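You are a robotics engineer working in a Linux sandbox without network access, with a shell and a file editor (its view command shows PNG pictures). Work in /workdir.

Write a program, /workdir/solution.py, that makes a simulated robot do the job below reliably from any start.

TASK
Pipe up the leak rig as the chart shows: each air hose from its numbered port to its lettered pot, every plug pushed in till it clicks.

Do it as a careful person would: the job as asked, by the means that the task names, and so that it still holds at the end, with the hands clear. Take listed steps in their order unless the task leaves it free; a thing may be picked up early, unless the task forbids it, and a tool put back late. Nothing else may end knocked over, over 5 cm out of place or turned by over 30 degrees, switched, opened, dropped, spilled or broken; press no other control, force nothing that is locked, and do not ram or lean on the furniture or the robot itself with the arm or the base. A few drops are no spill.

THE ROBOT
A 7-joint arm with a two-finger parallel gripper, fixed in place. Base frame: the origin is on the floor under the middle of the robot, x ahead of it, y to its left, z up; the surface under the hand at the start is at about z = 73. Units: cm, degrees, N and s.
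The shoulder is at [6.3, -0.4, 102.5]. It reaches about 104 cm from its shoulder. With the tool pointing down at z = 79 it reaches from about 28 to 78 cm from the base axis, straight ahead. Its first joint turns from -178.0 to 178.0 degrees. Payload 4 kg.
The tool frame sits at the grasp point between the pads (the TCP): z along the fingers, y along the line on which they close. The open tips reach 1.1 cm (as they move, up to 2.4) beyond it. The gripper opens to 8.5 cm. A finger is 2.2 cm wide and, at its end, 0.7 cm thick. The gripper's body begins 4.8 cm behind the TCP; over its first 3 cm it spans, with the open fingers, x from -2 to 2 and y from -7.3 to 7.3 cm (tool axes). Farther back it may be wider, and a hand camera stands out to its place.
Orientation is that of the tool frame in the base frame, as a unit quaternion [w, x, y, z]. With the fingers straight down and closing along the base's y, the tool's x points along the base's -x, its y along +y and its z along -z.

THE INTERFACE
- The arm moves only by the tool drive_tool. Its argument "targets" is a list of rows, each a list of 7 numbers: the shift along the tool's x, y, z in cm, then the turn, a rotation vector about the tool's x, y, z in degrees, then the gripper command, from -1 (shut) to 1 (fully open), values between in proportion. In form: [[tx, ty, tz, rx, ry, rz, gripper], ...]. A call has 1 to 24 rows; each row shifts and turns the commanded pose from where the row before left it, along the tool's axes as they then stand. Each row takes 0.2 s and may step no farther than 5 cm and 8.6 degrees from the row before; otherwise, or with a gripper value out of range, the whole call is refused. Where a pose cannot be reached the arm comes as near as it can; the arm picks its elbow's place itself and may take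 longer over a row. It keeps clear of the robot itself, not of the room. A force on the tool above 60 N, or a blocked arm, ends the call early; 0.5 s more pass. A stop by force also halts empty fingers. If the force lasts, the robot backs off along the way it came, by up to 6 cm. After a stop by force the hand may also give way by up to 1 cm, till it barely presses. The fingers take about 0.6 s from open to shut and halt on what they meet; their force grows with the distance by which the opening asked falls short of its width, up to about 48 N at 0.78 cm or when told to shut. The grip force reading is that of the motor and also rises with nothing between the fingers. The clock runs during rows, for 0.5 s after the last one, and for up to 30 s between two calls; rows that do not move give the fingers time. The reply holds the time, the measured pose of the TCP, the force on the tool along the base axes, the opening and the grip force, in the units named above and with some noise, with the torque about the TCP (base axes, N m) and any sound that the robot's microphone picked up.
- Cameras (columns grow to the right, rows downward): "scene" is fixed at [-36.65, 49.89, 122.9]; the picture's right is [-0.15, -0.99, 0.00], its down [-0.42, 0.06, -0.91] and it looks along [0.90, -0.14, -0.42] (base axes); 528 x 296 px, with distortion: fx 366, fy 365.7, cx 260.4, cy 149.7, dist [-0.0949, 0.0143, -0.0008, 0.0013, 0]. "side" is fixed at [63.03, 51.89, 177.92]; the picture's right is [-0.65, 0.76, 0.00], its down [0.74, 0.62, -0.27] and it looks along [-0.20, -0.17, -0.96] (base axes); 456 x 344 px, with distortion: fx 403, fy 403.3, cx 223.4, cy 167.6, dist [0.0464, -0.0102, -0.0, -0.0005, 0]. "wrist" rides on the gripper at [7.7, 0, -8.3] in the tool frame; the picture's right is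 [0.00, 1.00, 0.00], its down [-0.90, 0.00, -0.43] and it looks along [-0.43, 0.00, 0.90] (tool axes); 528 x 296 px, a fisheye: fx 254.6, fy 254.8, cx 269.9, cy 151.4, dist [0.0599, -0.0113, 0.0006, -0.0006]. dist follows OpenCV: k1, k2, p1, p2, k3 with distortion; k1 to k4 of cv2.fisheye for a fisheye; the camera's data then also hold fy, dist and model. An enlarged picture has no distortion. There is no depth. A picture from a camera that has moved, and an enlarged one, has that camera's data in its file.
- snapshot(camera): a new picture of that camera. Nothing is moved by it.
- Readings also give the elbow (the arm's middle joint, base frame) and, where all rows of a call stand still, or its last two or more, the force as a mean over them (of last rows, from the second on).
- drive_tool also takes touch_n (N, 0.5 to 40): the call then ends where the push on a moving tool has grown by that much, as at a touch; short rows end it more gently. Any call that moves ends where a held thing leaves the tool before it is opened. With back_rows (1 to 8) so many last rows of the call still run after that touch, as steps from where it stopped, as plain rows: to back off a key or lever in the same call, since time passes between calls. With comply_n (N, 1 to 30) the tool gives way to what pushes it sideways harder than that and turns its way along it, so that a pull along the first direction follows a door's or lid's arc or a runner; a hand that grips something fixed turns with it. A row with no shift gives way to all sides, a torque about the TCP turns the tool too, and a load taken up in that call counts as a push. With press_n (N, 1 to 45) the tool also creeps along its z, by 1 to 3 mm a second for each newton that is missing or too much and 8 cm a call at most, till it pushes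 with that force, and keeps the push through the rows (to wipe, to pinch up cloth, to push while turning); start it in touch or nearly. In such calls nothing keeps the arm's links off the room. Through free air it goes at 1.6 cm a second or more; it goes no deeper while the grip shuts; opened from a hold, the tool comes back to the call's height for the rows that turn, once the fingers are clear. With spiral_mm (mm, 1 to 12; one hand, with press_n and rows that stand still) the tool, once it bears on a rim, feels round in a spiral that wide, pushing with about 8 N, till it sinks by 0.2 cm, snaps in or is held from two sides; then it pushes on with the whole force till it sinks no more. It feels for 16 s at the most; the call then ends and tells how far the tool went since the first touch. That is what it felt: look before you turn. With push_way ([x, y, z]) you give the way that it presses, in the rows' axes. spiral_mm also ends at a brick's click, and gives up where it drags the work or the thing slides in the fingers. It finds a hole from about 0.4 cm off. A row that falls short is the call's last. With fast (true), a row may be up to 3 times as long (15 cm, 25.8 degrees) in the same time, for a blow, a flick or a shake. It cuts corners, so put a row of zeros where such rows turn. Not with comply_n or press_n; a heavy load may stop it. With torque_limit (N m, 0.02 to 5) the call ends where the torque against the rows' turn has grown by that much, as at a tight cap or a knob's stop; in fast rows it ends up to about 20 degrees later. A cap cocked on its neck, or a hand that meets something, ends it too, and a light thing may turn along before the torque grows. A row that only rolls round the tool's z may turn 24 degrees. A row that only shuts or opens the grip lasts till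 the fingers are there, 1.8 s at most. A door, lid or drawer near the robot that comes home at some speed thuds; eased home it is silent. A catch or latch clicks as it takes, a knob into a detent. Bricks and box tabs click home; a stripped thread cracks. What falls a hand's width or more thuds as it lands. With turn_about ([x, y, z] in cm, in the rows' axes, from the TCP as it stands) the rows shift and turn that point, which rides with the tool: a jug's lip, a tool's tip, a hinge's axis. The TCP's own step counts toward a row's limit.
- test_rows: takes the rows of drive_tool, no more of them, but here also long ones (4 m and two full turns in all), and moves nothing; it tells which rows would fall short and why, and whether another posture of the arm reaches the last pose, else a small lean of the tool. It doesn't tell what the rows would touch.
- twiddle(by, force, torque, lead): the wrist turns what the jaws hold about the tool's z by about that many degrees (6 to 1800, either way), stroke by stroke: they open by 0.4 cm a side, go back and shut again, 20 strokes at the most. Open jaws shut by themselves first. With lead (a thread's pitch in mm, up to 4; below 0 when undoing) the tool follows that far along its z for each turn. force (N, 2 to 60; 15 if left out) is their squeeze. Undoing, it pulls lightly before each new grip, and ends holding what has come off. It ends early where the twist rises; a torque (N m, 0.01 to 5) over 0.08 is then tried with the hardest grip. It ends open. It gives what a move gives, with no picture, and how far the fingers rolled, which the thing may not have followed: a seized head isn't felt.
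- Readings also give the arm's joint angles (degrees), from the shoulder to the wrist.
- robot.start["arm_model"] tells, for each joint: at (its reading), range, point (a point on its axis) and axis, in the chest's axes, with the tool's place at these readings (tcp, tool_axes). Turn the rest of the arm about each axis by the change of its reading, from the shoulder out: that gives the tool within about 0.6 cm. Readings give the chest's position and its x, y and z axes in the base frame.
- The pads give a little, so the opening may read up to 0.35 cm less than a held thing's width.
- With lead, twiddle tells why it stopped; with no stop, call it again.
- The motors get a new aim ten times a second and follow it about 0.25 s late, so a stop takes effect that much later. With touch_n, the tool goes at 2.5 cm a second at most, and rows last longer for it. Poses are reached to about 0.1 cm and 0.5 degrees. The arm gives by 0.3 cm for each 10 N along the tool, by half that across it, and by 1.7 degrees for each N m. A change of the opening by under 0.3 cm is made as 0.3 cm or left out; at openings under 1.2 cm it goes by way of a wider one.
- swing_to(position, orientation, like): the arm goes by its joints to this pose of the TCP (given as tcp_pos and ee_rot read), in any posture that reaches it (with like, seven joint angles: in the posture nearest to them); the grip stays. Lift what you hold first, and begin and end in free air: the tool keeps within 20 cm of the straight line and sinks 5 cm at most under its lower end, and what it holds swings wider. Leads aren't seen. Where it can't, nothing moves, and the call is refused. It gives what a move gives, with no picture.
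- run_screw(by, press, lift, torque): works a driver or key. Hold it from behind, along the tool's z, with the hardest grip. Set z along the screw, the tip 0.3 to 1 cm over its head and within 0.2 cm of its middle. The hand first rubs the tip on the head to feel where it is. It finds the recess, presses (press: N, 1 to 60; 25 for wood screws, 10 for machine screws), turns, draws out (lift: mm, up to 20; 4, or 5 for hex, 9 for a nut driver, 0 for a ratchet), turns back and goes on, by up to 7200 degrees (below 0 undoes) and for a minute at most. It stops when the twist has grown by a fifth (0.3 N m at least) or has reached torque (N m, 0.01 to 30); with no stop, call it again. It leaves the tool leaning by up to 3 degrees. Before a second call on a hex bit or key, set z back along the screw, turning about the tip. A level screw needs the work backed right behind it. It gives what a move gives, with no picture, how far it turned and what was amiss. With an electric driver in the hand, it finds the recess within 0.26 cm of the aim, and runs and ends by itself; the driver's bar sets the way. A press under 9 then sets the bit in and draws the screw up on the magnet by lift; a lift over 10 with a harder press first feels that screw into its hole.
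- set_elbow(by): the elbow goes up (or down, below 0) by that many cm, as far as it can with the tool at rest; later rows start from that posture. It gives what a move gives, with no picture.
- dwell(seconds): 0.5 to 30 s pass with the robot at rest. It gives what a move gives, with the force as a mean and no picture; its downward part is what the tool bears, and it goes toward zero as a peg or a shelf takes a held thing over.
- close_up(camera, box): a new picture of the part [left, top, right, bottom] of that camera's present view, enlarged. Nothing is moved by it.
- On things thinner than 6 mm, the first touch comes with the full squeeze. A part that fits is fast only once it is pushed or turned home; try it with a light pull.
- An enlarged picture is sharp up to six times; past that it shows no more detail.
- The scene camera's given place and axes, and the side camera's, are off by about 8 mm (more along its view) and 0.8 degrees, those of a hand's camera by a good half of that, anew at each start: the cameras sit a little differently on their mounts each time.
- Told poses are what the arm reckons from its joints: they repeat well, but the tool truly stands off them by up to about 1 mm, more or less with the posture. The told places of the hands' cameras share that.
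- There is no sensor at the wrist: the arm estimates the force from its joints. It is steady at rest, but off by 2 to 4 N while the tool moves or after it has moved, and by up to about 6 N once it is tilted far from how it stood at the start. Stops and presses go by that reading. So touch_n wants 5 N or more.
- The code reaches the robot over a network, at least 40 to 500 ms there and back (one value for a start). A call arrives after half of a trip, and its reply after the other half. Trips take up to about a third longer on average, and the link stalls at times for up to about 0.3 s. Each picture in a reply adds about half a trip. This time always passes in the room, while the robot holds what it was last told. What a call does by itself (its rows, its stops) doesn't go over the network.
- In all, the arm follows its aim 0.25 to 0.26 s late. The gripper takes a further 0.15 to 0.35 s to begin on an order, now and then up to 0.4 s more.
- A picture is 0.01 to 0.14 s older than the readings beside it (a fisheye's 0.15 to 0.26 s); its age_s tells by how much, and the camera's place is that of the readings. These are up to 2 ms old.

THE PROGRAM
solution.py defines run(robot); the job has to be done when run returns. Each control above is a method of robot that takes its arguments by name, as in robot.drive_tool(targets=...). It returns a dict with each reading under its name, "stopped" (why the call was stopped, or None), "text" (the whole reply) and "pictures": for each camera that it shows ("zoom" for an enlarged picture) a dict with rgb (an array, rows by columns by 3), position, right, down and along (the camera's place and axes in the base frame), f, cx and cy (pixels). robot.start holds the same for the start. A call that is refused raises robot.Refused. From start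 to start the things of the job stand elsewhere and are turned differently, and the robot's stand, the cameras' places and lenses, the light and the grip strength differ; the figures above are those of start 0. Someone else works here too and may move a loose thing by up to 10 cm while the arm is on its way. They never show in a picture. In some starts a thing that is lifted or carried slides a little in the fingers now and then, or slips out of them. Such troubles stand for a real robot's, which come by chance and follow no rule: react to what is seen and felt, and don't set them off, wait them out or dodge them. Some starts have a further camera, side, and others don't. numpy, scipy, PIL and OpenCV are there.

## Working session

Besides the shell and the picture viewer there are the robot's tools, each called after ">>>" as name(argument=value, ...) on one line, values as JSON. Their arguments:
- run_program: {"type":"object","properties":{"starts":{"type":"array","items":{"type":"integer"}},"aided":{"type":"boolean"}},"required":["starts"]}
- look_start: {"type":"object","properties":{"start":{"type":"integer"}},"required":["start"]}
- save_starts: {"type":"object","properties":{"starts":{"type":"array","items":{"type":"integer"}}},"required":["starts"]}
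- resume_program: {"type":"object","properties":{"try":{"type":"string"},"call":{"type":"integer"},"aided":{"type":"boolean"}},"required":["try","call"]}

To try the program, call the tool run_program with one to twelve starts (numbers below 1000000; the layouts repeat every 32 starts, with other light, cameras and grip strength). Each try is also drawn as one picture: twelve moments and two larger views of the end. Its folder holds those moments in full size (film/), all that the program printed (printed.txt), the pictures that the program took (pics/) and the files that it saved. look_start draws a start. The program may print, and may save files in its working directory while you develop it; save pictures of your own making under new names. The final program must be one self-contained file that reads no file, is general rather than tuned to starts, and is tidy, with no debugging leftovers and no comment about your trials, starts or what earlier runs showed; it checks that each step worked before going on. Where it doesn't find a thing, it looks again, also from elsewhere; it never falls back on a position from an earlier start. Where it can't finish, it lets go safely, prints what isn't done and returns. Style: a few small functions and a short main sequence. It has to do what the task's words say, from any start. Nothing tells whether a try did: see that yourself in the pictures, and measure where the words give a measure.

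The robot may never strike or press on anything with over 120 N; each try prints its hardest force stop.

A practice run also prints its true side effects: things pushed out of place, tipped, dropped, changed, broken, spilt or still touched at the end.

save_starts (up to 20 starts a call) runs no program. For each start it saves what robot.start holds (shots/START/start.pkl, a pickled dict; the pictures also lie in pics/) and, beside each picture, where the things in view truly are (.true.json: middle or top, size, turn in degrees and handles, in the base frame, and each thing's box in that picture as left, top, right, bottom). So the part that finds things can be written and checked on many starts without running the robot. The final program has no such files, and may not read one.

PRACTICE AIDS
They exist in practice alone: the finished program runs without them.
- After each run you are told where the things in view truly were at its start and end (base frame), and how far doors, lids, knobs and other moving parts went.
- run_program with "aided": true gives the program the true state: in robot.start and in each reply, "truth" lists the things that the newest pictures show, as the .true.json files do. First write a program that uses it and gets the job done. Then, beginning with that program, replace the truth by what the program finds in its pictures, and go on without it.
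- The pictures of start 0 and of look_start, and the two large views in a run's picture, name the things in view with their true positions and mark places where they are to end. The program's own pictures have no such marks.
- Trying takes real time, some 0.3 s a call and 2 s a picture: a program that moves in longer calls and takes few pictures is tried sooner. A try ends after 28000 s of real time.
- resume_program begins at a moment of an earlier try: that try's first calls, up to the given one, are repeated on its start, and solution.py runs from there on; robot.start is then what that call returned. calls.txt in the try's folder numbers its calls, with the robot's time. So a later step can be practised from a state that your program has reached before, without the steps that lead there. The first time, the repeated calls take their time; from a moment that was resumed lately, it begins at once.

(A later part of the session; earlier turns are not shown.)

```bash
cd /workdir && cat src/a_base.py src/b_arm.py
```

```text
"""Pipe up the leak rig as its chart shows, using the wrist camera.  Units: cm, degrees, N."""
from collections import namedtuple
from contextlib import suppress
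from functools import cached_property
from itertools import product

import cv2
import numpy as np
from scipy.linalg import block_diag
from scipy.optimize import least_squares
from scipy.sparse.csgraph import connected_components
from scipy.spatial import ConvexHull, cKDTree
from scipy.spatial.transform import Rotation

UP = np.array([0.0, 0.0, 1.0])
COLOURS = ("red", "yellow", "green", "blue", "black")

# The rig, in its own frame: origin on the table under port 3, x along the ports, y toward the pots.
SOCKETS = {name: np.array([6.0 * (i - 2), y, z])
           for names, y, z in (("12345", 0.0, 4.05), ("ABCDE", 13.0, 6.05)) for i, name in enumerate(names)}
# Its solid parts stand on the table: x, y, half length, half width, rounding, height.
RIG_PARTS = [(0, 6, 15.7, 10.9, 0, 0.8), (0, -1, 14, 2.8, 0, 4.05), (16.4, 27.5, 0, 20, 0.45, 1.05),
             *[(x, y, 0.25, 0.6, 0.45, top)
               for x, y, top in ((13.9, 2.2, 2.5), (14.7, 3.5, 2.15), (15.3, 5, 1.8), (15.9, 6.5, 1.4))],
             *[(x, y, 0, 0, 0.7, 1.4) for x in (-14.5, 14.5) for y in (-3.8, 15.8)],
             *[(*SOCKETS[pot][:2], 0, 0, 2.5, 6.05) for pot in "ABCDE"]]

# The chart's board, in its own frame: origin at the middle of its foot, x along it, y up its slope.
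CHART_LEAN, CHART_HALF, CHART_TOP, CHART_DEPTH = 30.0, 21.0, 30.6, 19.3
CHART_DOTS = {name: (-17.6 + 4.825 * i, y)
              for names, y in (("12345", 8.2), ("ABCDE", 20.6)) for i, name in enumerate(names)}

# A plug, along its axis from its middle toward its nose.
TIP, FRONT, BACK, TAIL = 2.3, 1.1, -1.6, -2.3
BARREL_RADIUS, NOSE_RADIUS, HOSE_RADIUS = 0.75, 0.33, 0.22
SEATED_HEIGHT = 4.4   # over its socket, with the stiff foot of its hose
TRAIL = 17.0   # how far a loose hose is drawn over the table to lay it out

CAMERA_AT, CAMERA_TILT = np.array([7.7, 0.0, -8.3]), 25.5
FULL_OPENING = 8.5
MAST = np.array([-7.5, 19.5])   # a part of the robot's own stand
FINGER_CORNERS = np.array([[-1.1, 0, 2.35], [1.1, 0, 2.35]])   # when shut on a plug

Plug = namedtuple("Plug", "colour centre axis quality")
Hold = namedtuple("Hold", "centre axis")   # a plug's pose in the tool frame
Grasp = namedtuple("Grasp", "plug hold opening out tool q cost")
Insertion = namedtuple("Insertion", "lean q cost")


class Trouble(Exception):
    """A step did not work."""


# ---------------------------------------------------------------- geometry

def norm(v):
    return np.linalg.norm(v, axis=-1)


def unit(v):
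    return v / np.maximum(norm(v), 1e-9)[..., None]


def across(v, axis):
    """The part of v at right angles to a unit axis."""
    return v - axis * np.sum(v * axis, axis=-1, keepdims=True)


def frame(z, x):
    """Axes (as columns) with the given z, and x as near to the given one as can be."""
    z = unit(z)
    z, x = np.broadcast_arrays(z, unit(across(x, z)))
    return np.stack([x, np.cross(z, x), z], axis=-1)


def heading(degrees):
    angle = np.radians(degrees)
    return np.stack([np.cos(angle), np.sin(angle), np.zeros_like(angle)], axis=-1)


def bearing(v):
    return np.degrees(np.arctan2(v[..., 1], v[..., 0]))


def turn(rotvec):
    """The rotation matrix of a rotation vector in degrees."""
    return Rotation.from_rotvec(rotvec, degrees=True).as_matrix()


def turn_between(start, goal):
    """The rotation vector, in degrees about the axes of start, that leads to goal."""
    return Rotation.from_matrix(start.T @ goal).as_rotvec(degrees=True)


def grid(*ranges):
    """All combinations of the given values, one to a row."""
    return np.stack(np.meshgrid(*ranges, indexing="ij"), axis=-1).reshape(-1, len(ranges)).astype(float)


def bend(path, errors):
    """Shift a path of postures smoothly, with its ends fixed, till their errors are small."""
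    start, each = path[1:-1], np.eye(len(path))[:, 1:-1]
    ties = np.kron(np.vstack([0.1 * np.diff(each, axis=0), 0.03 * each]), np.eye(7))

    def shifted(shift):
        return start + shift.reshape(start.shape)

    def slopes(shift):
        nudged = np.stack([errors(shifted(shift) + nudge) for nudge in 0.1 * np.eye(8, 7)], axis=-1)
        return np.vstack([block_diag(*(nudged[..., :7] - nudged[..., 7:]) / 0.1), ties])
    fit = least_squares(lambda shift: np.append(errors(shifted(shift)), ties @ shift), np.zeros(start.size), slopes,
                        x_scale=40, ftol=1e-3, max_nfev=50)
    return np.vstack([path[0], shifted(fit.x), path[-1]])


def hand_spheres(opening):
    """The hand as spheres (x, y, z, radius) in the tool frame."""
    y = opening / 2
    half = [*[(x, y + 0.33, z, 0.33) for x in (-0.78, 0, 0.78) for z in (2.02, 1.2, 0.4, -0.4, -1.1)],
            *[(x, y + 0.85, z, 0.5) for x in (-0.6, 0.6) for z in (1.3, 0.3, -0.7)],
            *[(x, y + out, -2.3, 1.0) for x in (-0.4, 0.4) for out in (1.0, 2.1)],
            (0, y / 2 + 1.3, -4.7, 1.7), (0, y / 2 + 3.4, -4.7, 1.7), (0, 1.6, -7.0, 2.0), (0, 4.7, -7.3, 2.0),
            (0, 2.3, -10, 2.3), (-4.2, 0.6, -9.7, 1.5), (-4.2, 0.6, -11.3, 1.5), (5.6, 2.6, -15.5, 2.4)]
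    middle = [(8.2, 0, -10, 2.0), (6, 0, -12.5, 1.6), (0, 0, -12.5, 3.9), (0, 0, -17, 4.4),
              (0, 0, -22, 4.6), (0, 0, -27, 5.0), (0, 0, -31, 5.5)]
    return np.vstack([half, np.array(half) * [1, -1, 1, 1], middle])


class Chain:
    """The arm's kinematics, for many postures at once."""

    SWIVELS = (-70, -50, -30, -15, 0, 15, 30, 50, 70)

    def __init__(self, start):
        model, chest = start["arm_model"], np.array(start["chest axes"]).T
        self.rest = np.array(model["at"])
        self.low, self.high = np.array(model["range"]).T
        self.points = np.array(model["point"]) @ chest.T + start["chest position"]
        self.axes = unit(np.array(model["axis"]) @ chest.T)
        self.tcp = chest @ model["tcp"] + start["chest position"]
        self.tool = chest @ np.array(model["tool_axes"]).T
        tcp, self.upright_tool, joints, axes = (value[0] for value in self.forward(np.zeros((1, 7))))
        self.shoulder = np.append(joints[0, :2], joints[1, 2])
        self.upper, self.fore, self.hand = np.diff([*joints[1::2, 2], tcp[2]])
        self.signs = np.sign(axes.sum(axis=1))

    def forward(self, q):
        """The TCP, the tool's axes, and each joint's point and axis."""
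        rotation, shift, joints, axes = np.tile(np.eye(3), (len(q), 1, 1)), 0.0, [], []
        for angle, point, axis in zip((q - self.rest).T, self.points, self.axes):
            joints.append(rotation @ point + shift)
            axes.append(rotation @ axis)
            rotation = rotation @ turn(np.outer(angle, axis))
            shift = joints[-1] - rotation @ point
        return rotation @ self.tcp + shift, rotation @ self.tool, np.stack(joints, 1), np.stack(axes, 1)

    def rough_postures(self, tcp, tool, swivel, flip):
        """The closed-form solution for an arm without sideways offsets."""
        reach = tcp - self.hand * tool[..., 2] - self.shoulder
        length, along = norm(reach), unit(reach)
        cosine = (self.upper ** 2 + length ** 2 - self.fore ** 2) / (2 * self.upper * length)
        cosine = np.clip(cosine, -0.999, 0.999)[:, None]
        out = np.einsum("nij,nj->ni", turn(along * swivel[:, None]), unit(across(UP, along)))
        upper = frame(along * cosine + out * np.sqrt(1 - cosine ** 2), -out)
        fore = np.einsum("nij,ni->nj", upper, reach) - self.upper * UP
        bend = np.degrees(np.arctan2(fore[:, 0], fore[:, 2]))
        wrist = (upper @ turn(np.outer(bend, [0, 1, 0]))).transpose(0, 2, 1) @ tool @ self.upright_tool.T

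        def angles(m, mirrored):
            sign = np.where(mirrored, -1.0, 1.0)
            return np.degrees([np.arctan2(sign * m[:, 1, 2], sign * m[:, 0, 2]),
                               sign * np.arccos(np.clip(m[:, 2, 2], -1, 1)),
                               np.arctan2(sign * m[:, 2, 1], -sign * m[:, 2, 0])]).T
        backward = np.sum(upper[:, :2, 2] * along[:, :2], axis=1) < 0
        return np.column_stack([angles(upper, backward), bend, angles(wrist, flip)]) * self.signs

    def refine(self, q, tcp, tool, pull=0.0, steps=4):
        """Newton steps that bring the tool to a pose, and the error that is left.

        With a pull, the joints stay near to where they began and the tool's direction gives way."""
        start, scale = q, 5 if pull else 30
        for _ in range(steps):
            at, axes_at, joints, axes = self.forward(q)
            rotation = Rotation.from_matrix(tool @ axes_at.transpose(0, 2, 1)).as_rotvec()
            error = np.hstack([(tcp - at) / scale, rotation])
            jacobian = np.concatenate([np.cross(axes, at[:, None] - joints) / scale, axes], axis=2)
            gram = jacobian @ jacobian.transpose(0, 2, 1) + (pull + 1e-3) * np.eye(7)
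            step = np.linalg.solve(gram, jacobian @ error[..., None] - pull * np.radians(q - start)[..., None])
            q = np.clip(q + np.degrees(step[..., 0]).clip(-12, 12), self.low + 3, self.high - 3)
        return q, norm(tcp - at) + 30 * norm(rotation)

    def stretch(self, tcp, tool):
        """How far the wrist is from the shoulder, as a share of the arm's length."""
        return norm(tcp - self.hand * tool[..., 2] - self.shoulder) / (self.upper + self.fore)

    def within_reach(self, tcp, tool):
        """The place nearest to this one for which the arm need not be quite straight."""
        reach = tcp - self.hand * tool[..., 2] - self.shoulder
        return tcp - reach * max(0, 1 - 0.975 / self.stretch(tcp, tool))

    def near_mast(self, q):
        """How far the upper arm, the forearm and the hand are within the room that the robot keeps round its mast."""
        tcp, _, joints, _ = self.forward(q)
        ends = np.concatenate([joints[:, 1::2], tcp[:, None]], axis=1)[..., :2]
        return np.clip([10, 14, 14] - norm(np.linspace(ends[:, :-1], ends[:, 1:], 9) - MAST).min(axis=0), 0, None)

    def postures(self, tcp, tool):
        """Postures that reach the poses: the pose's index, the joint angles and how awkward they are."""
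        index, swivel, flip = grid(range(len(tcp)), self.SWIVELS, (0, 1)).T
        index = index.astype(int)
        tcp, tool = tcp[index], tool[index]
        q = self.rough_postures(tcp, tool, swivel, flip > 0)
        q, error = self.refine(q, tcp, tool)
        room = np.minimum(q - self.low, self.high - q)
        room[:, 3] = np.minimum(q[:, 3] - 12, room[:, 3])
        awkward = (np.sum(np.clip(1 - room / 25, 0, 1) ** 2, axis=1) * 3 + (swivel / 70) ** 2
                   + np.clip(1 - np.abs(q[:, 5]) / 25, 0, 1) + np.clip(np.abs(q[:, 4]) / 60 - 1.5, 0, 2)
                   + 0.6 * self.near_mast(q).max(axis=1))
        good = (error < 0.1) & (room.min(axis=1) > 4)
        return index[good], q[good], awkward[good]


# ---------------------------------------------------------------- what stands on the table

class Bench:
    """What is known of the rig, the chart and the hoses."""

    def __init__(self, table):
        self.origin, self.axes = UP * table, np.eye(3)
        self.found = False
        self.chart = None       # origin and axes of the board
        self.seated = {}        # socket name -> colour
        self.unclicked = {}     # colour -> the socket in which a plug of it was left short of its click
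        self.hoses = {}         # colour -> points seen on that hose
        self.last_seen = {}     # colour -> where a loose plug of it was
        self.tried = []         # where plugs were reached for since the last click
        self.handled = set()    # the colours of the hoses that have been lifted
        self.edges = np.array([[0, 0, -np.inf]])   # half planes round the part of the table that is known

    def world(self, points):
        return np.asarray(points, float) @ self.axes.T + self.origin

    def local(self, points):
        return (points - self.origin) @ self.axes

    def socket(self, name):
        return self.world(SOCKETS[name])

    def inland(self, points):
        """How far the points are within the part of the table that is known."""
        return -(points[..., :2] @ self.edges[:, :2].T + self.edges[:, 2]).max(axis=-1)

    def distance(self, points, table=True):
        """How far the points are from the table, the rig, the seated plugs and the chart."""
        x, y, z = np.moveaxis(self.local(points).astype(np.float32), -1, 0)
        nearest = z if table else np.inf
        plugs = [(*SOCKETS[name][:2], 0, 0, BARREL_RADIUS, SOCKETS[name][2] + SEATED_HEIGHT) for name in self.seated]
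        for px, py, half_x, half_y, rounding, top in (RIG_PARTS if self.found else []) + plugs:
            out_x, out_y = np.abs(x - px) - half_x, np.abs(y - py) - half_y
            side = np.hypot(out_x.clip(0), out_y.clip(0)) + np.maximum(out_x, out_y).clip(None, 0) - rounding
            gap = np.hypot(side.clip(0), (z - top).clip(0)) + np.maximum(side, z - top).clip(None, 0)
            nearest = np.minimum(nearest, gap)
        top = CHART_TOP * np.cos(np.radians(CHART_LEAN))
        if self.chart is None:
            return np.minimum(nearest, z - top)
        offset, axes = points - self.chart[0], self.chart[1]
        behind = offset @ np.cross(UP, axes[:, 0])
        faces = [offset @ axes[:, 2], np.abs(offset @ axes[:, 0]) - CHART_HALF, z - top, behind - CHART_DEPTH]
        return np.minimum(nearest, np.max(faces, axis=0) - 0.7)

    def brushing(self, centres, radii, soft):
        """How deep the spheres reach into the soft points, summed over the last axis."""
        if not len(soft):
            return np.zeros(centres.shape[:-2])
        gap = cKDTree(soft).query(centres, distance_upper_bound=radii.max() + 1)[0]
        return np.clip(radii - gap, 0, 1.5).sum(axis=-1)

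    def soft(self, without=None):
        return np.vstack([np.empty((0, 3)), *[points for colour, points in self.hoses.items() if colour != without]])


def placed(spheres, tcp, tool):
    """The centres of tool-frame spheres at each of the poses."""
    return spheres[:, :3] @ np.swapaxes(tool, -1, -2) + tcp[..., None, :]


# ---------------------------------------------------------------- moving

class Arm:
    """Moves the robot, and keeps the pose and the opening last asked of it."""

    def __init__(self, robot, bench):
        self.robot, self.bench, self.chain = robot, bench, Chain(robot.start)
        self.opening = min(robot.start["grip_width"], FULL_OPENING)
        self.camera_error = np.zeros(6)
        self.heard, self.trail, self.gripped = "", [], FULL_OPENING
        self.take(robot.start)
        self.aim = self.tcp, self.tool

    def take(self, reply):
        self.reply = reply
        self.tcp, self.q = np.array(reply["tcp_pos"]), np.array(reply["joint angles"])
        self.tool = Rotation.from_quat(np.roll(reply["ee_rot"], -1)).as_matrix()
        self.force = np.array(reply.get("mean force", reply["force"]))
        self.width = reply["grip_width"]
        self.heard += str(reply.get("heard", ""))

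    def holding(self):
        return abs(self.width - self.gripped) < 0.6 * self.gripped

    def line(self, tcp, tool=None, opening=None, still=0, **options):
        """Go straight to a pose; tell whether nothing stopped the move."""
        start, start_tool = self.aim
        tool = start_tool if tool is None else tool
        self.opening = self.opening if opening is None else opening
        rotation, grip = turn_between(start_tool, tool), self.opening / FULL_OPENING * 2 - 1
        count = int(max(norm(tcp - start) / 1.5, norm(rotation) / 6)) + 1
        rows = [[*(tcp - start) @ start_tool @ turn(rotation * i / count) / count, *rotation / count, grip]
                for i in range(count)] + [[0, 0, 0, 0, 0, 0, grip]] * still
        for first in range(0, len(rows), 24):
            self.take(self.robot.drive_tool(targets=np.array(rows[first:first + 24], float).tolist(), **options))
            if self.reply["stopped"] or "out of reach" in self.reply["text"]:
                self.aim = self.tcp, self.tool
                return False
        self.aim = tcp, tool
        return True

    def grip(self, opening):
        self.line(self.aim[0], opening=opening, still=2)

    def circle(self, radius):
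        """Take the shut hand once round a small level circle about where it is aimed."""
        path = np.pad(radius * heading(np.arange(0, 361, 45)), ((1, 3), (0, 0)))
        rows = [[*step @ self.aim[1], 0, 0, 0, -1] for step in np.diff(path, axis=0)]
        self.take(self.robot.drive_tool(targets=np.array(rows).tolist()))
        if self.reply["stopped"]:
            self.aim = self.tcp, self.tool

    def swing(self, q, splits=2):
        """Go straight through joint space, in hops short enough for the robot to keep to that way."""
        count = int(np.abs(q - self.q).max() / 60) + 1
        hops = np.linspace(self.q, q, count + 1)[1:]
        if self.room(hops).min() < -0.3:
            raise Trouble("the arm would touch something on its way")
        for hop, tcp, tool in zip(hops, *self.chain.forward(hops)[:2]):
            orientation = np.roll(Rotation.from_matrix(tool).as_quat(), 1)
            try:
                self.take(self.robot.swing_to(position=tcp.tolist(), orientation=orientation.tolist(),
                                              like=hop.tolist()))
            except self.robot.Refused as refusal:
                if splits:
                    self.swing((self.q + hop) / 2, splits - 1)
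                    self.swing(hop, splits - 1)
                elif not self.line(tcp, tool) or norm(self.tcp - tcp) > 2:
                    raise Trouble(f"the arm can't go there: {refusal}") from refusal
            self.aim = (self.tcp, self.tool) if self.reply["stopped"] else (tcp, tool)
            if self.reply["stopped"]:
                raise Trouble(f"a swing was stopped: {self.reply['stopped']}")

    def spheres(self, q):
        """The hand and the forearm as spheres: their centres in each posture, and their radii."""
        tcp, tool, joints, _ = self.chain.forward(q)
        hand = hand_spheres(max(self.opening, self.width))
        part = np.linspace(0, 0.8, 5)[:, None]
        forearm = joints[:, None, 3] * (1 - part) + joints[:, None, 5] * part
        return np.concatenate([placed(hand, tcp, tool), forearm], axis=1), np.append(hand[:, 3], [6.0] * len(part))

    def room(self, q, part=slice(None)):
        """How far the hand and the forearm, or a part of their spheres, are from solid things."""
        centres, radii = self.spheres(q)
        return (self.bench.distance(centres[:, part]) - radii[part]).min(axis=1)

    def hazard(self, q, margin):
        """A cost for coming within the margin of solid things, and lesser ones for hoses and the mast."""
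        centres, radii = self.spheres(q)
        lack = np.clip(margin - (self.bench.distance(centres) - radii).min(axis=1), 0, None)
        brushed = self.bench.brushing(centres, radii + margin, self.bench.soft())
        return 20 * lack + 0.3 * brushed + self.chain.near_mast(q).max(axis=1)

    def effort(self, q, start=None):
        return norm((q - (self.q if start is None else start)) * [1.5, 1.5, 1, 1, 0.8, 0.8, 0.6]) / 100

    def travel(self, q):
        """Go to a posture through free air, by a detour if the straight way is not clear."""
        def cost(vias):
            path = np.concatenate([np.linspace(self.q, vias, 14)[1:], np.linspace(vias, q, 14)[1:-1]])
            return self.hazard(path.reshape(-1, 7), 2.0).reshape(len(path), -1)
        vias = (self.q + q)[None] / 2
        allowed = self.hazard(np.array([self.q, q]), 2.0).max() + 0.2
        if cost(vias).max() > allowed:
            scatter = np.random.default_rng(0).normal(size=(200, 7)) * np.linspace(8, 40, 200)[:, None]
            vias = np.clip(vias + scatter, self.chain.low + 10, self.chain.high - 10)
            hazards = cost(vias)
            best = np.argmin(hazards.sum(axis=0) + self.effort(vias) + self.effort(vias, q))
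            if hazards[:, best].max() > allowed + 20:
                raise Trouble("no clear way for the arm")
            self.swing(vias[best])
        self.swing(q)

    def best_posture(self, tcp, tool, costs=0.0, margin=2.0):
        """Of several poses, the index of the easiest one to go to, its posture and its cost; or None."""
        tcp, tool = np.reshape(tcp, (-1, 3)), np.reshape(tool, (-1, 3, 3))
        index, q, awkward = self.chain.postures(tcp, tool)
        if not len(q):
            return None
        hazard = self.hazard(q, margin) if margin else 100.0 * (self.room(q, slice(-8, None)) < 1)
        total = np.broadcast_to(costs, len(tcp))[index] + awkward + self.effort(q) + hazard
        total[hazard > 20] = np.inf
        best = np.argmin(total)
        return (index[best], q[best], total[best]) if np.isfinite(total[best]) else None

    def carrying_path(self, hold, places, shares, goal):
        """Postures that take the held plug through the places while they turn, by those shares, into the goal."""
        knots, steps = np.arange(len(places) + 1), np.linspace(0, len(places), 4 * len(places) + 1)
        corners = np.vstack([self.tcp + self.tool @ hold.centre, places])
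        way = np.array([np.interp(steps, knots, line) for line in corners.T]).T[1:-1]
        blend = self.q + np.outer(np.interp(steps, knots, [0, *shares]), goal - self.q)
        upright = self.chain.forward(blend[1:-1])[1].transpose(0, 2, 1)

        def errors(q):
            (tcp, tool, _, _), (centres, radii) = self.chain.forward(q), self.spheres(q)
            return np.hstack([tcp + tool @ hold.centre - way, 5 * Rotation.from_matrix(tool @ upright).as_rotvec(),
                              0.7 * (q - q.clip(self.chain.low + 9, self.chain.high - 9)), self.chain.near_mast(q),
                              2 * norm(np.clip(1.5 + radii - self.bench.distance(centres), 0, None))[:, None]])
        path = bend(blend, errors)
        note("  carry", "miss", norm(errors(path[1:-1])[:, :3]).max().round(1), "room", self.room(path[1:-1]).min().round(1), "mast", self.chain.near_mast(path).max().round(1), "jump", np.abs(np.diff(path, axis=0)).max().round())
        if self.room(path[1:-1]).min() < 0.3 or norm(errors(path[1:-1])[:, :3]).max() > 5:
            raise Trouble("no clear way to carry the plug")
        return path

    def carry(self, *way):
        """Follow the carrying path, minding the grip and the pull of the hose."""
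        path, at_rest = self.carrying_path(*way), self.force
        for i in range(1, len(path)):
            if i % 2 == 0 or np.abs(path[i + 1] - self.q).max() > 35:
                self.trail.append(self.q)
                self.swing(path[i])
                if not self.holding():
                    raise Trouble("the plug slipped out of the fingers")
                if norm(self.force - at_rest) > 16:
                    raise Trouble("the hose caught on something")

    def picture(self, box):
        self.take(self.robot.dwell(seconds=0.7))
        zoom = self.robot.close_up(camera="wrist", box=[float(edge) for edge in box])["pictures"]["zoom"]
        return View(zoom, self.tcp, self.tool, self.width).corrected(self.camera_error)

    def picture_at(self, point, field):
        """A picture of the field (a radius) round a point near the fingers."""
        lens = self.robot.start["pictures"]["wrist"]
        local = ((point - self.tcp) @ self.tool - CAMERA_AT) @ turn([0, -CAMERA_TILT, 0])
        middle = [lens["cx"], lens["cy"]] + lens["f"] * np.arctan2([local[1], -local[0]], local[2])
        half = lens["f"] * np.arctan2(field, norm(local))
        middle = np.clip(middle, half, np.array(lens["rgb"].shape[1::-1]) - half - 1)
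        return self.picture([*(middle - half), *(middle + half)])

    def look(self, target, direction, distance, field, roll=None):
        """A picture of the field (a radius) round the target, from about that direction; or None."""
        swerves = np.vstack([np.zeros(3), heading(np.arange(0, 360, 60)) * 0.2])
        choice = grid(np.arange(0, 360, 30), range(len(swerves)), (0, 7, 14))
        along = unit(unit(direction) + swerves[choice[:, 1].astype(int)])
        tool = frame(along, heading(choice[:, 0])) @ turn([0, CAMERA_TILT, 0])
        tcp = target - along * (distance + choice[:, 2:]) - tool @ CAMERA_AT
        costs = 2.0 * (choice[:, 1] > 0) + choice[:, 2] / 4
        if roll is not None:
            costs = costs + 4 * (1 - heading(choice[:, 0]) @ heading(roll))
        for _ in range(3):
            best = self.best_posture(tcp, tool, costs, margin=3.0)
            if best is None:
                break
            try:
                self.travel(best[1])
            except Trouble:
                costs[np.abs(choice[:, 0] - choice[best[0], 0]) < 45] = np.inf
                continue
            lens = self.robot.start["pictures"]["wrist"]
            half = min(135, lens["f"] * np.arctan2(field, distance + choice[best[0], 2]))
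            return self.picture([lens["cx"] - half, lens["cy"] - half, lens["cx"] + half, lens["cy"] + half])
        return None
```

```bash
cd /workdir && cat src/e_act.py
```

```text
# ---------------------------------------------------------------- handling

def look_at_plug(arm, plug):
    """A plug near the fingers as the camera shows it now; only a plain sight may change its tilt."""
    view = arm.picture_at(plug.centre, 4.0)

    def fit(shift, angle, nod):
        start = plug._replace(centre=plug.centre + shift * plug.axis, axis=turn(angle * arm.tool[:, 1]) @ plug.axis)
        return fit_plug([view], start, 1.0, (0.3, 0.12, 0.06), nod)
    seen = fit(0, 0, 0.7)
    if seen.quality < 0.95:
        seen = fit(0, 0, 3.0)
    if seen.quality < 0.7:
        other = max((fit(*start, 1.0) for start in ((1.2, 0), (-1.2, 0), (0, 25), (0, -25))), key=lambda p: p.quality)
        seen = other if other.quality > seen.quality + 0.25 else seen
    note("  look", (seen.centre - plug.centre) @ arm.tool, (seen.axis - plug.axis) @ arm.tool, seen.quality.round(2), true_offset(seen))
    return seen


def close_in(arm, bench, grasp, plug, by_way_of):
    """Bring the open fingers round the plug, from that far out."""
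    tool = tool_holding(grasp.hold, plug.axis, -grasp.tool[:, 2])
    tcp = plug.centre - tool @ grasp.hold.centre
    tcp = tcp + UP * np.clip(0.02 - hand_room(bench, tcp, tool, grasp.opening)[0], 0, 0.3)
    if by_way_of:
        arm.line(tcp + by_way_of * grasp.out, tool, grasp.opening, still=2, touch_n=12)
    arm.line(tcp, tool, touch_n=9)
    note("  short", (arm.tcp - tcp) @ tool, arm.force)
    if norm(arm.tcp - tcp) > 0.6:
        raise Trouble("the fingers met something before they were round the plug")


def come_near(arm, bench, grasp):
    """Bring the half-open hand to 4 cm from the grasp."""
    bench.tried.append(grasp.plug.centre)
    tcp = grasp.plug.centre - grasp.tool @ grasp.hold.centre
    places = tcp + 4 * grasp.out + np.outer([7, 0], unit(grasp.out + UP))
    far, near = arm.chain.refine(np.tile(grasp.q, (2, 1)), places, grasp.tool, pull=0.02, steps=12)[0]
    arm.grip(3.6)
    arm.travel(far)
    arm.swing(near)


def shut_on(arm, radius):
    arm.grip(0)
    if abs(arm.width - 2 * radius) > 0.28:
        raise Trouble(f"the fingers closed to {arm.width} cm instead of {2 * radius}")
    arm.gripped = arm.width


def lift(arm, bench, colour):
    if not arm.line(arm.chain.within_reach(arm.tcp + 4 * way_up(arm.tool), arm.tool), arm.tool, touch_n=30):
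        raise Trouble("the hose could not be lifted")
    bench.hoses.pop(colour, None)
    bench.unclicked.pop(colour, None)
    bench.handled.add(colour)
    arm.trail = [arm.q]


def pick(arm, bench, grasp):
    """Take the plug, following it by eye as the hand comes near, and lift it a little."""
    come_near(arm, bench, grasp)
    plug = look_at_plug(arm, grasp.plug)
    if plug.quality < 0.25 or norm(plug.centre - grasp.plug.centre) > 1.2:
        raise Trouble("the plug is no longer where it was seen")
    close_in(arm, bench, grasp, plug, 2.5)
    for _ in range(2):
        seen = look_at_plug(arm, plug)
        if seen.quality < 0.4 or norm((seen.centre - plug.centre) @ arm.tool * [1, 0.4, 1]) < 0.3:
            break
        plug = seen
        close_in(arm, bench, grasp, plug, 0)
    shut_on(arm, BARREL_RADIUS)
    hold = hold_of(arm, plug)
    lift(arm, bench, plug.colour)
    return look_at_hold(arm, plug.colour, hold)


def pinch(arm, bench, grasp):
    """Take a bare stretch of a hose and lift it a little."""
    come_near(arm, bench, grasp)
    close_in(arm, bench, grasp, grasp.plug, 2.5)
    shut_on(arm, HOSE_RADIUS)
    lift(arm, bench, grasp.plug.colour)
    return grasp.hold


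def hold_of(arm, plug):
    """A gripped plug's pose in the tool frame; the pads keep it midway between them."""
    return Hold((plug.centre - arm.tcp) @ arm.tool * [1, 0, 1], unit(plug.axis @ arm.tool * [1, 0, 1]))


def look_at_hold(arm, colour, hold):
    """The plug's pose in the fingers now; the less plainly it shows, the more the last one counts."""
    seen = look_at_plug(arm, Plug(colour, arm.tcp + arm.tool @ hold.centre, arm.tool @ hold.axis, 0))
    if not arm.holding():
        raise Trouble("the plug slipped out of the fingers")
    centre, axis = hold + ramp(seen.quality, 0.1, 0.7) * (np.array(hold_of(arm, seen)) - hold)
    return Hold(centre, unit(axis))


def hang_and_trail(arm, bench, hold, landing, target, goal):
    """Lift a loose hose clear, lower it till its far plug lies at the landing, and draw it out to the target."""
    start = arm.tcp + arm.tool @ hold.centre
    beneath = np.linspace(start, landing, 12) * [1, 1, 0] + (bench.origin[2] + 3) * UP
    level = bench.origin[2] + (41 if bench.distance(beneath[2:], table=False).min() < 1.5 else 29)
    inward = 5 * unit((bench.origin - start) * [1, 1, 0])
    places = [start + 9 * UP, [*(start + inward)[:2], level], [*(start + landing)[:2] / 2, level],
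              [*landing[:2], level], landing + 19 * UP, 0.9 * landing + 0.1 * target + 10 * UP,
              0.4 * landing + 0.6 * target + 6 * UP, target]
    arm.carry(hold, np.array(places), (0, 0.25, 0.65, 1, 1, 1, 1, 1), goal)


def arch_over(arm, hold, anchor, target, goal, slack=1.0):
    """Take a hose that is fast at the anchor over to the target, lower the less slack there is."""
    start = arm.tcp + arm.tool @ hold.centre
    places = [anchor + (end - anchor) * [share, share, 0] + rise * slack * UP
              for end, share, rise in ((start, 0.8, 7), (start, 0.45, 16), (target, 0.45, 18), (target, 0.9, 11))]
    arm.carry(hold, np.array([*places, target]), (0.1, 0.45, 0.85, 1, 1), goal)


def let_go(arm, opening=3.0):
    """Take the load off, open the fingers, and draw the hand back and up."""
    arm.trail = []
    arm.line(arm.tcp, arm.tool)
    arm.grip(max(opening, arm.opening))
    for back, up in ((3, 1.5), (2, 8)):
        if not arm.line(arm.chain.within_reach(arm.tcp - back * arm.tool[:, 2] + up * UP, arm.tool), touch_n=12):
            arm.line(arm.chain.within_reach(arm.tcp - 6 * arm.tool[:, 2], arm.tool), touch_n=12)


def put_back(arm):
    """After a step that failed: take a plug that is still held back the way it came, set it down and let go."""
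    if arm.trail and arm.holding():
        arm.line(arm.tcp, arm.tool)
        arm.line(arm.tcp + 3 * UP, arm.tool, touch_n=25)
        with suppress(Trouble):
            for posture in reversed(arm.trail):
                arm.swing(posture)
        arm.line(arm.tcp - UP * max(0, arm.room(arm.q[None])[0]), touch_n=8)
    let_go(arm)


def lay_down(arm, bench, colour, hold, anchor, whim, reach=22):
    """Lay what is held on the table, where the plug can be taken at a slant."""
    if anchor:
        ways, costs = (np.repeat(values[:12], 9, axis=0) for values in trailing_ways(arm, bench, colour, anchor, whim))
        spots, axes = far_end_of(bench, anchor, ways, reach), heading(bearing(ways) + np.tile(range(-60, 61, 15), 12))
        costs = costs + np.sum(4 * (ways - axes) * ways, axis=1) - axes @ whim
    else:
        spots, axes, costs = staging_spots(arm, bench, colour, hold, whim)
    tool = tool_holding(hold, axes, UP)
    tcp = spots - tool @ hold.centre
    room = hand_room(bench, tcp + 1.5 * UP, tool, 2.6)[0]
    best = arm.best_posture(tcp + 4 * UP, tool, np.where(room > 0, 3 * costs, np.inf), margin=None)
    if best is None:
        raise Trouble("there is no place to lay the plug down")
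    i, goal, _ = best
    note("  lay at", bench.local(spots[i]), axes[i] @ bench.axes, costs[i], goal)
    if anchor:
        arch_over(arm, hold, bench.socket(anchor), spots[i] + 4 * UP, goal, slack=reach / 22)
    else:
        hang_and_trail(arm, bench, hold, spots[i] - TRAIL * axes[i], spots[i] + 4 * UP, goal)
    arm.line(tcp[i] + UP * max(0, 1.6 - room[i]), tool[i], touch_n=8)
    bench.last_seen[colour] = spots[i]
    let_go(arm, 2.6)


def push(arm, hold, mouth, lean, at_rest, limit):
    """Push straight down, giving way sideways, up to that force or a lesser one after a click; return the depth."""
    tool = tool_holding(hold, -UP, lean)
    for _ in range(25):
        force, depth = arm.force - at_rest, (mouth - arm.tcp - arm.tool @ tip_of(hold))[2]
        note("   ", depth.round(2), force.round(1), arm.heard, arm.width)
        if force[2] > (min(limit, 32) if "snap" in arm.heard else limit) or depth > 1.8:
            break
        step = 0.04 * force * [1, 1, 0] - UP * (0.2 if force[2] < 12 else 0.3)
        if not arm.line(arm.aim[0] + step, arm.aim[1] @ turn(turn_between(arm.tool, tool)), still=2):
            break
    return depth


def push_home(arm, hold, mouth, lean, at_rest):
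    """Push ever harder till it clicks, circling the hand in between to free a nose that binds; return the depth."""
    for limit, radius in ((29, 0.5), (31, 0.6), (32, 0.7), (33, 0.7)):
        if push(arm, hold, mouth, lean, at_rest, limit) < 1.5 and "snap" not in arm.heard:
            note("   circle")
            arm.circle(radius)
    return push(arm, hold, mouth, lean, at_rest, 44)


def feel_for_hole(arm, bench, hold, mouth, lean):
    """Try the nose on the socket, allowing for the plug to have turned; return its hold and the force at rest."""
    tries = product((0, 0.22, -0.22), (0, 6, -6, 12, -12))
    for aside, angle in sorted(tries, key=lambda offsets: np.hypot(40 * offsets[0], offsets[1])):
        guess = pivoted(hold, angle)
        tool = tool_holding(guess, -UP, lean)
        touching = mouth - tool @ tip_of(guess) + aside * tool[:, 1]
        if hand_room(bench, touching - 0.5 * UP, tool, 1.5)[0] < 0 or not arm.holding():
            continue
        arm.line(touching + 0.6 * UP, tool, touch_n=15)
        arm.line(arm.aim[0] - 0.45 * UP, still=3)
        at_rest = arm.force
        touch, depth = (push(arm, guess, mouth, lean, at_rest, limit) for limit in (2.5, 12))
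        if touch > 0.72 and "snap" not in arm.heard:
            raise Trouble("the plug has shifted in the fingers")
        if depth > min(touch + 0.09, 0.55):
            return guess, at_rest
        arm.line(arm.tcp + 0.6 * UP, tool)
    raise Trouble("the plug did not find the hole")


def rock(arm, bench, hold, mouth, lean, at_rest):
    """If the nose jams in the hole, tilt the hand about it till it goes on; return the hold that this shows."""
    for angle in (0, 5, -5, 10, -10, 0):
        guess = pivoted(hold, angle, about=TIP)
        tool = tool_holding(guess, -UP, lean)
        if hand_room(bench, mouth - tool @ tip_of(guess) - 0.5 * UP, tool, 1.5)[0] > 0:
            note("   rock", angle)
            arm.line(arm.aim[0] + (arm.aim[1] - tool) @ tip_of(guess), tool, still=2)
            if push(arm, guess, mouth, lean, at_rest, 18) > 0.58:
                break
    return guess


def push_on_shoulder(arm, hold, mouth, lean):
    """Push a plug that stands in its socket home from behind, with the fingertips shut on its tail."""
    axis = max(hold.axis, hold_at(50).axis, key=lambda axis: axis[2])
    behind = Hold(np.array([0.9, 0, 2.2]) - BACK * axis, axis)
    tool = tool_holding(behind, -UP, lean)
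    arm.trail = []
    arm.line(arm.tcp, arm.tool)
    arm.grip(2.6)
    arm.line(mouth + (FRONT + 1.1) * UP - tool @ behind.centre, tool, touch_n=12)
    arm.grip(1.0)
    arm.line(arm.aim[0] - 0.2 * UP, still=3)
    at_rest = arm.force
    if push(arm, behind, mouth, lean, at_rest, 3) < 1:
        arm.grip(0)
        push_home(arm, behind, mouth, lean, at_rest)


def click_home(arm, bench, colour, hold, socket, lean):
    """Finish off a plug that stands in its socket between the fingers, and let go of it."""
    if "snap" not in arm.heard:
        push_on_shoulder(arm, hold, bench.socket(socket), lean)
    let_go(arm)
    if "snap" not in arm.heard:
        raise Trouble("the plug did not click")
    del bench.unclicked[colour]
    bench.seated[socket], bench.tried = colour, []


def seat(arm, bench, colour, hold, socket, lean):
    """Feel the held plug's nose into the socket and push it in till it clicks."""
    hold, mouth, arm.heard = look_at_hold(arm, colour, hold), bench.socket(socket), ""
    if lead(hold) < 0.7:
        raise Trouble("the plug has slid too far back in the fingers")
    hold, at_rest = feel_for_hole(arm, bench, hold, mouth, lean)
    bench.unclicked[colour] = socket
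    hold = rock(arm, bench, hold, mouth, lean, at_rest)
    if push_home(arm, hold, mouth, lean, at_rest) < 0.55 and "snap" not in arm.heard:
        raise Trouble("the plug jammed in the socket's mouth")
    click_home(arm, bench, colour, hold, socket, lean)


def press_again(arm, bench, grasp, socket):
    """Come from the side of this grasp to a plug that was left short of its click, and push it home."""
    arm.heard = ""
    come_near(arm, bench, grasp)
    close_in(arm, bench, grasp, grasp.plug, 2.5)
    click_home(arm, bench, grasp.plug.colour, grasp.hold, socket, -grasp.tool[:, 2])


def shift_hose(arm, bench, colour, plugs, anchor, whim, rival):
    """Lay the hose out better, by a plug or by the hose itself, unless the rival grasp will do; tell whether it was."""
    to_beat = rival.cost if rival else np.inf
    fetch = best_grasp(arm, bench, plugs, moving_holds(), whim) if to_beat > 11 else None
    to_beat = min(to_beat, fetch.cost + 9 if fetch else np.inf)
    ends = [plug.centre for plug in plugs] or [bench.last_seen[colour]]
    drag = best_pinch(arm, bench, colour, ends, whim) if to_beat > 15 else None
    note("  fetch", show(fetch), "drag", show(drag))
    if drag and drag.cost + 13 < to_beat:
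        lay_down(arm, bench, colour, pinch(arm, bench, drag), anchor, whim, reach=16)
    elif fetch and fetch.cost + 9 <= to_beat:
        lay_down(arm, bench, colour, pick(arm, bench, fetch), anchor, whim)
    elif rival:
        return False
    else:
        raise Trouble(f"the {colour} plug can't be reached")
    return True


def plug_in(arm, bench, colour, socket, anchor, go):
    """One go at putting a loose plug of this hose into the socket; it may only bring the plug within reach.

    The more goes have failed, the more a changing whim sways the choices."""
    whim = heading(137.0 * go) * np.clip(go - 1, 0, 3)
    plugs = find_plugs(arm, bench, colour, anchor, go)
    if not plugs and go < 2:
        raise Trouble("no loose plug shows")
    way = trailing_ways(arm, bench, colour, socket, whim)[0][0]
    far_end = bench.socket(anchor) if anchor else far_end_of(bench, socket, way)
    grasp = best_grasp(arm, bench, plugs, inserting_holds(arm, bench, socket, far_end, whim), whim)
    note(colour, socket, [(bench.local(p.centre), p.axis @ bench.axes, p.quality.round(2)) for p in plugs], show(grasp))
    if grasp and bench.unclicked.get(colour) == socket and go % 2:
        return press_again(arm, bench, grasp, socket)
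    if shift_hose(arm, bench, colour, plugs, anchor, whim, grasp):
        return None
    hold = pick(arm, bench, grasp)
    insertion = best_insertion(arm, bench, hold, socket, far_end, whim)
    if not insertion:
        return lay_down(arm, bench, colour, hold, anchor, whim)
    note("  lean", insertion.lean @ bench.axes, "far end", bench.local(far_end), insertion.q.round(), insertion.cost.round(1))
    target = bench.socket(socket) + UP * (FRONT + 4)
    if anchor:
        arch_over(arm, hold, far_end, target, insertion.q)
    else:
        hang_and_trail(arm, bench, hold, far_end, target, insertion.q)
        bench.last_seen[colour] = far_end
    return seat(arm, bench, colour, hold, socket, insertion.lean)


def connect(arm, bench, colour, sockets, goes):
    """Plug in both ends of a hose, with that many goes at each, and look the rig over."""
    for socket, other in (sockets, sockets[::-1]):
        for go in goes:
            if socket in bench.seated:
                break
            try:
                plug_in(arm, bench, colour, socket, other if other in bench.seated else None, go)
            except (Trouble, arm.robot.Refused) as trouble:
                print(f"{colour} hose, socket {socket}: {trouble}")
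                put_back(arm)
            if colour not in bench.last_seen:
                return
    inspect_rig(arm, bench)


def look_round(arm, bench):
    """Find the rig, the chart and the hoses, and return the chart's routes."""
    for _ in range(3):
        try:
            find_rig(arm, bench)
            find_chart(arm, bench)
            measure_rig(arm, bench)
            routes = read_chart(arm, bench)
            survey(arm, bench)
            return routes
        except Trouble as trouble:
            print(f"looking round: {trouble}")
    raise Trouble("the rig and its chart could not be made out")


def run(robot):
    bench = Bench(table=73.0)
    arm = Arm(robot, bench)
    try:
        hoses = hose_order(look_round(arm, bench))
        for goes, (colour, sockets) in product((range(8), range(8, 12), range(12, 15)), hoses):
            if not all(socket in bench.seated for socket in sockets):
                connect(arm, bench, colour, sockets, goes)
    except (Trouble, robot.Refused) as trouble:
        print(f"stopped: {trouble}")
        put_back(arm)
    missing = [socket for socket in SOCKETS if socket not in bench.seated]
    print(f"not done: no plug is home in {', '.join(missing)}" if missing else "all ten plugs are home")
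```

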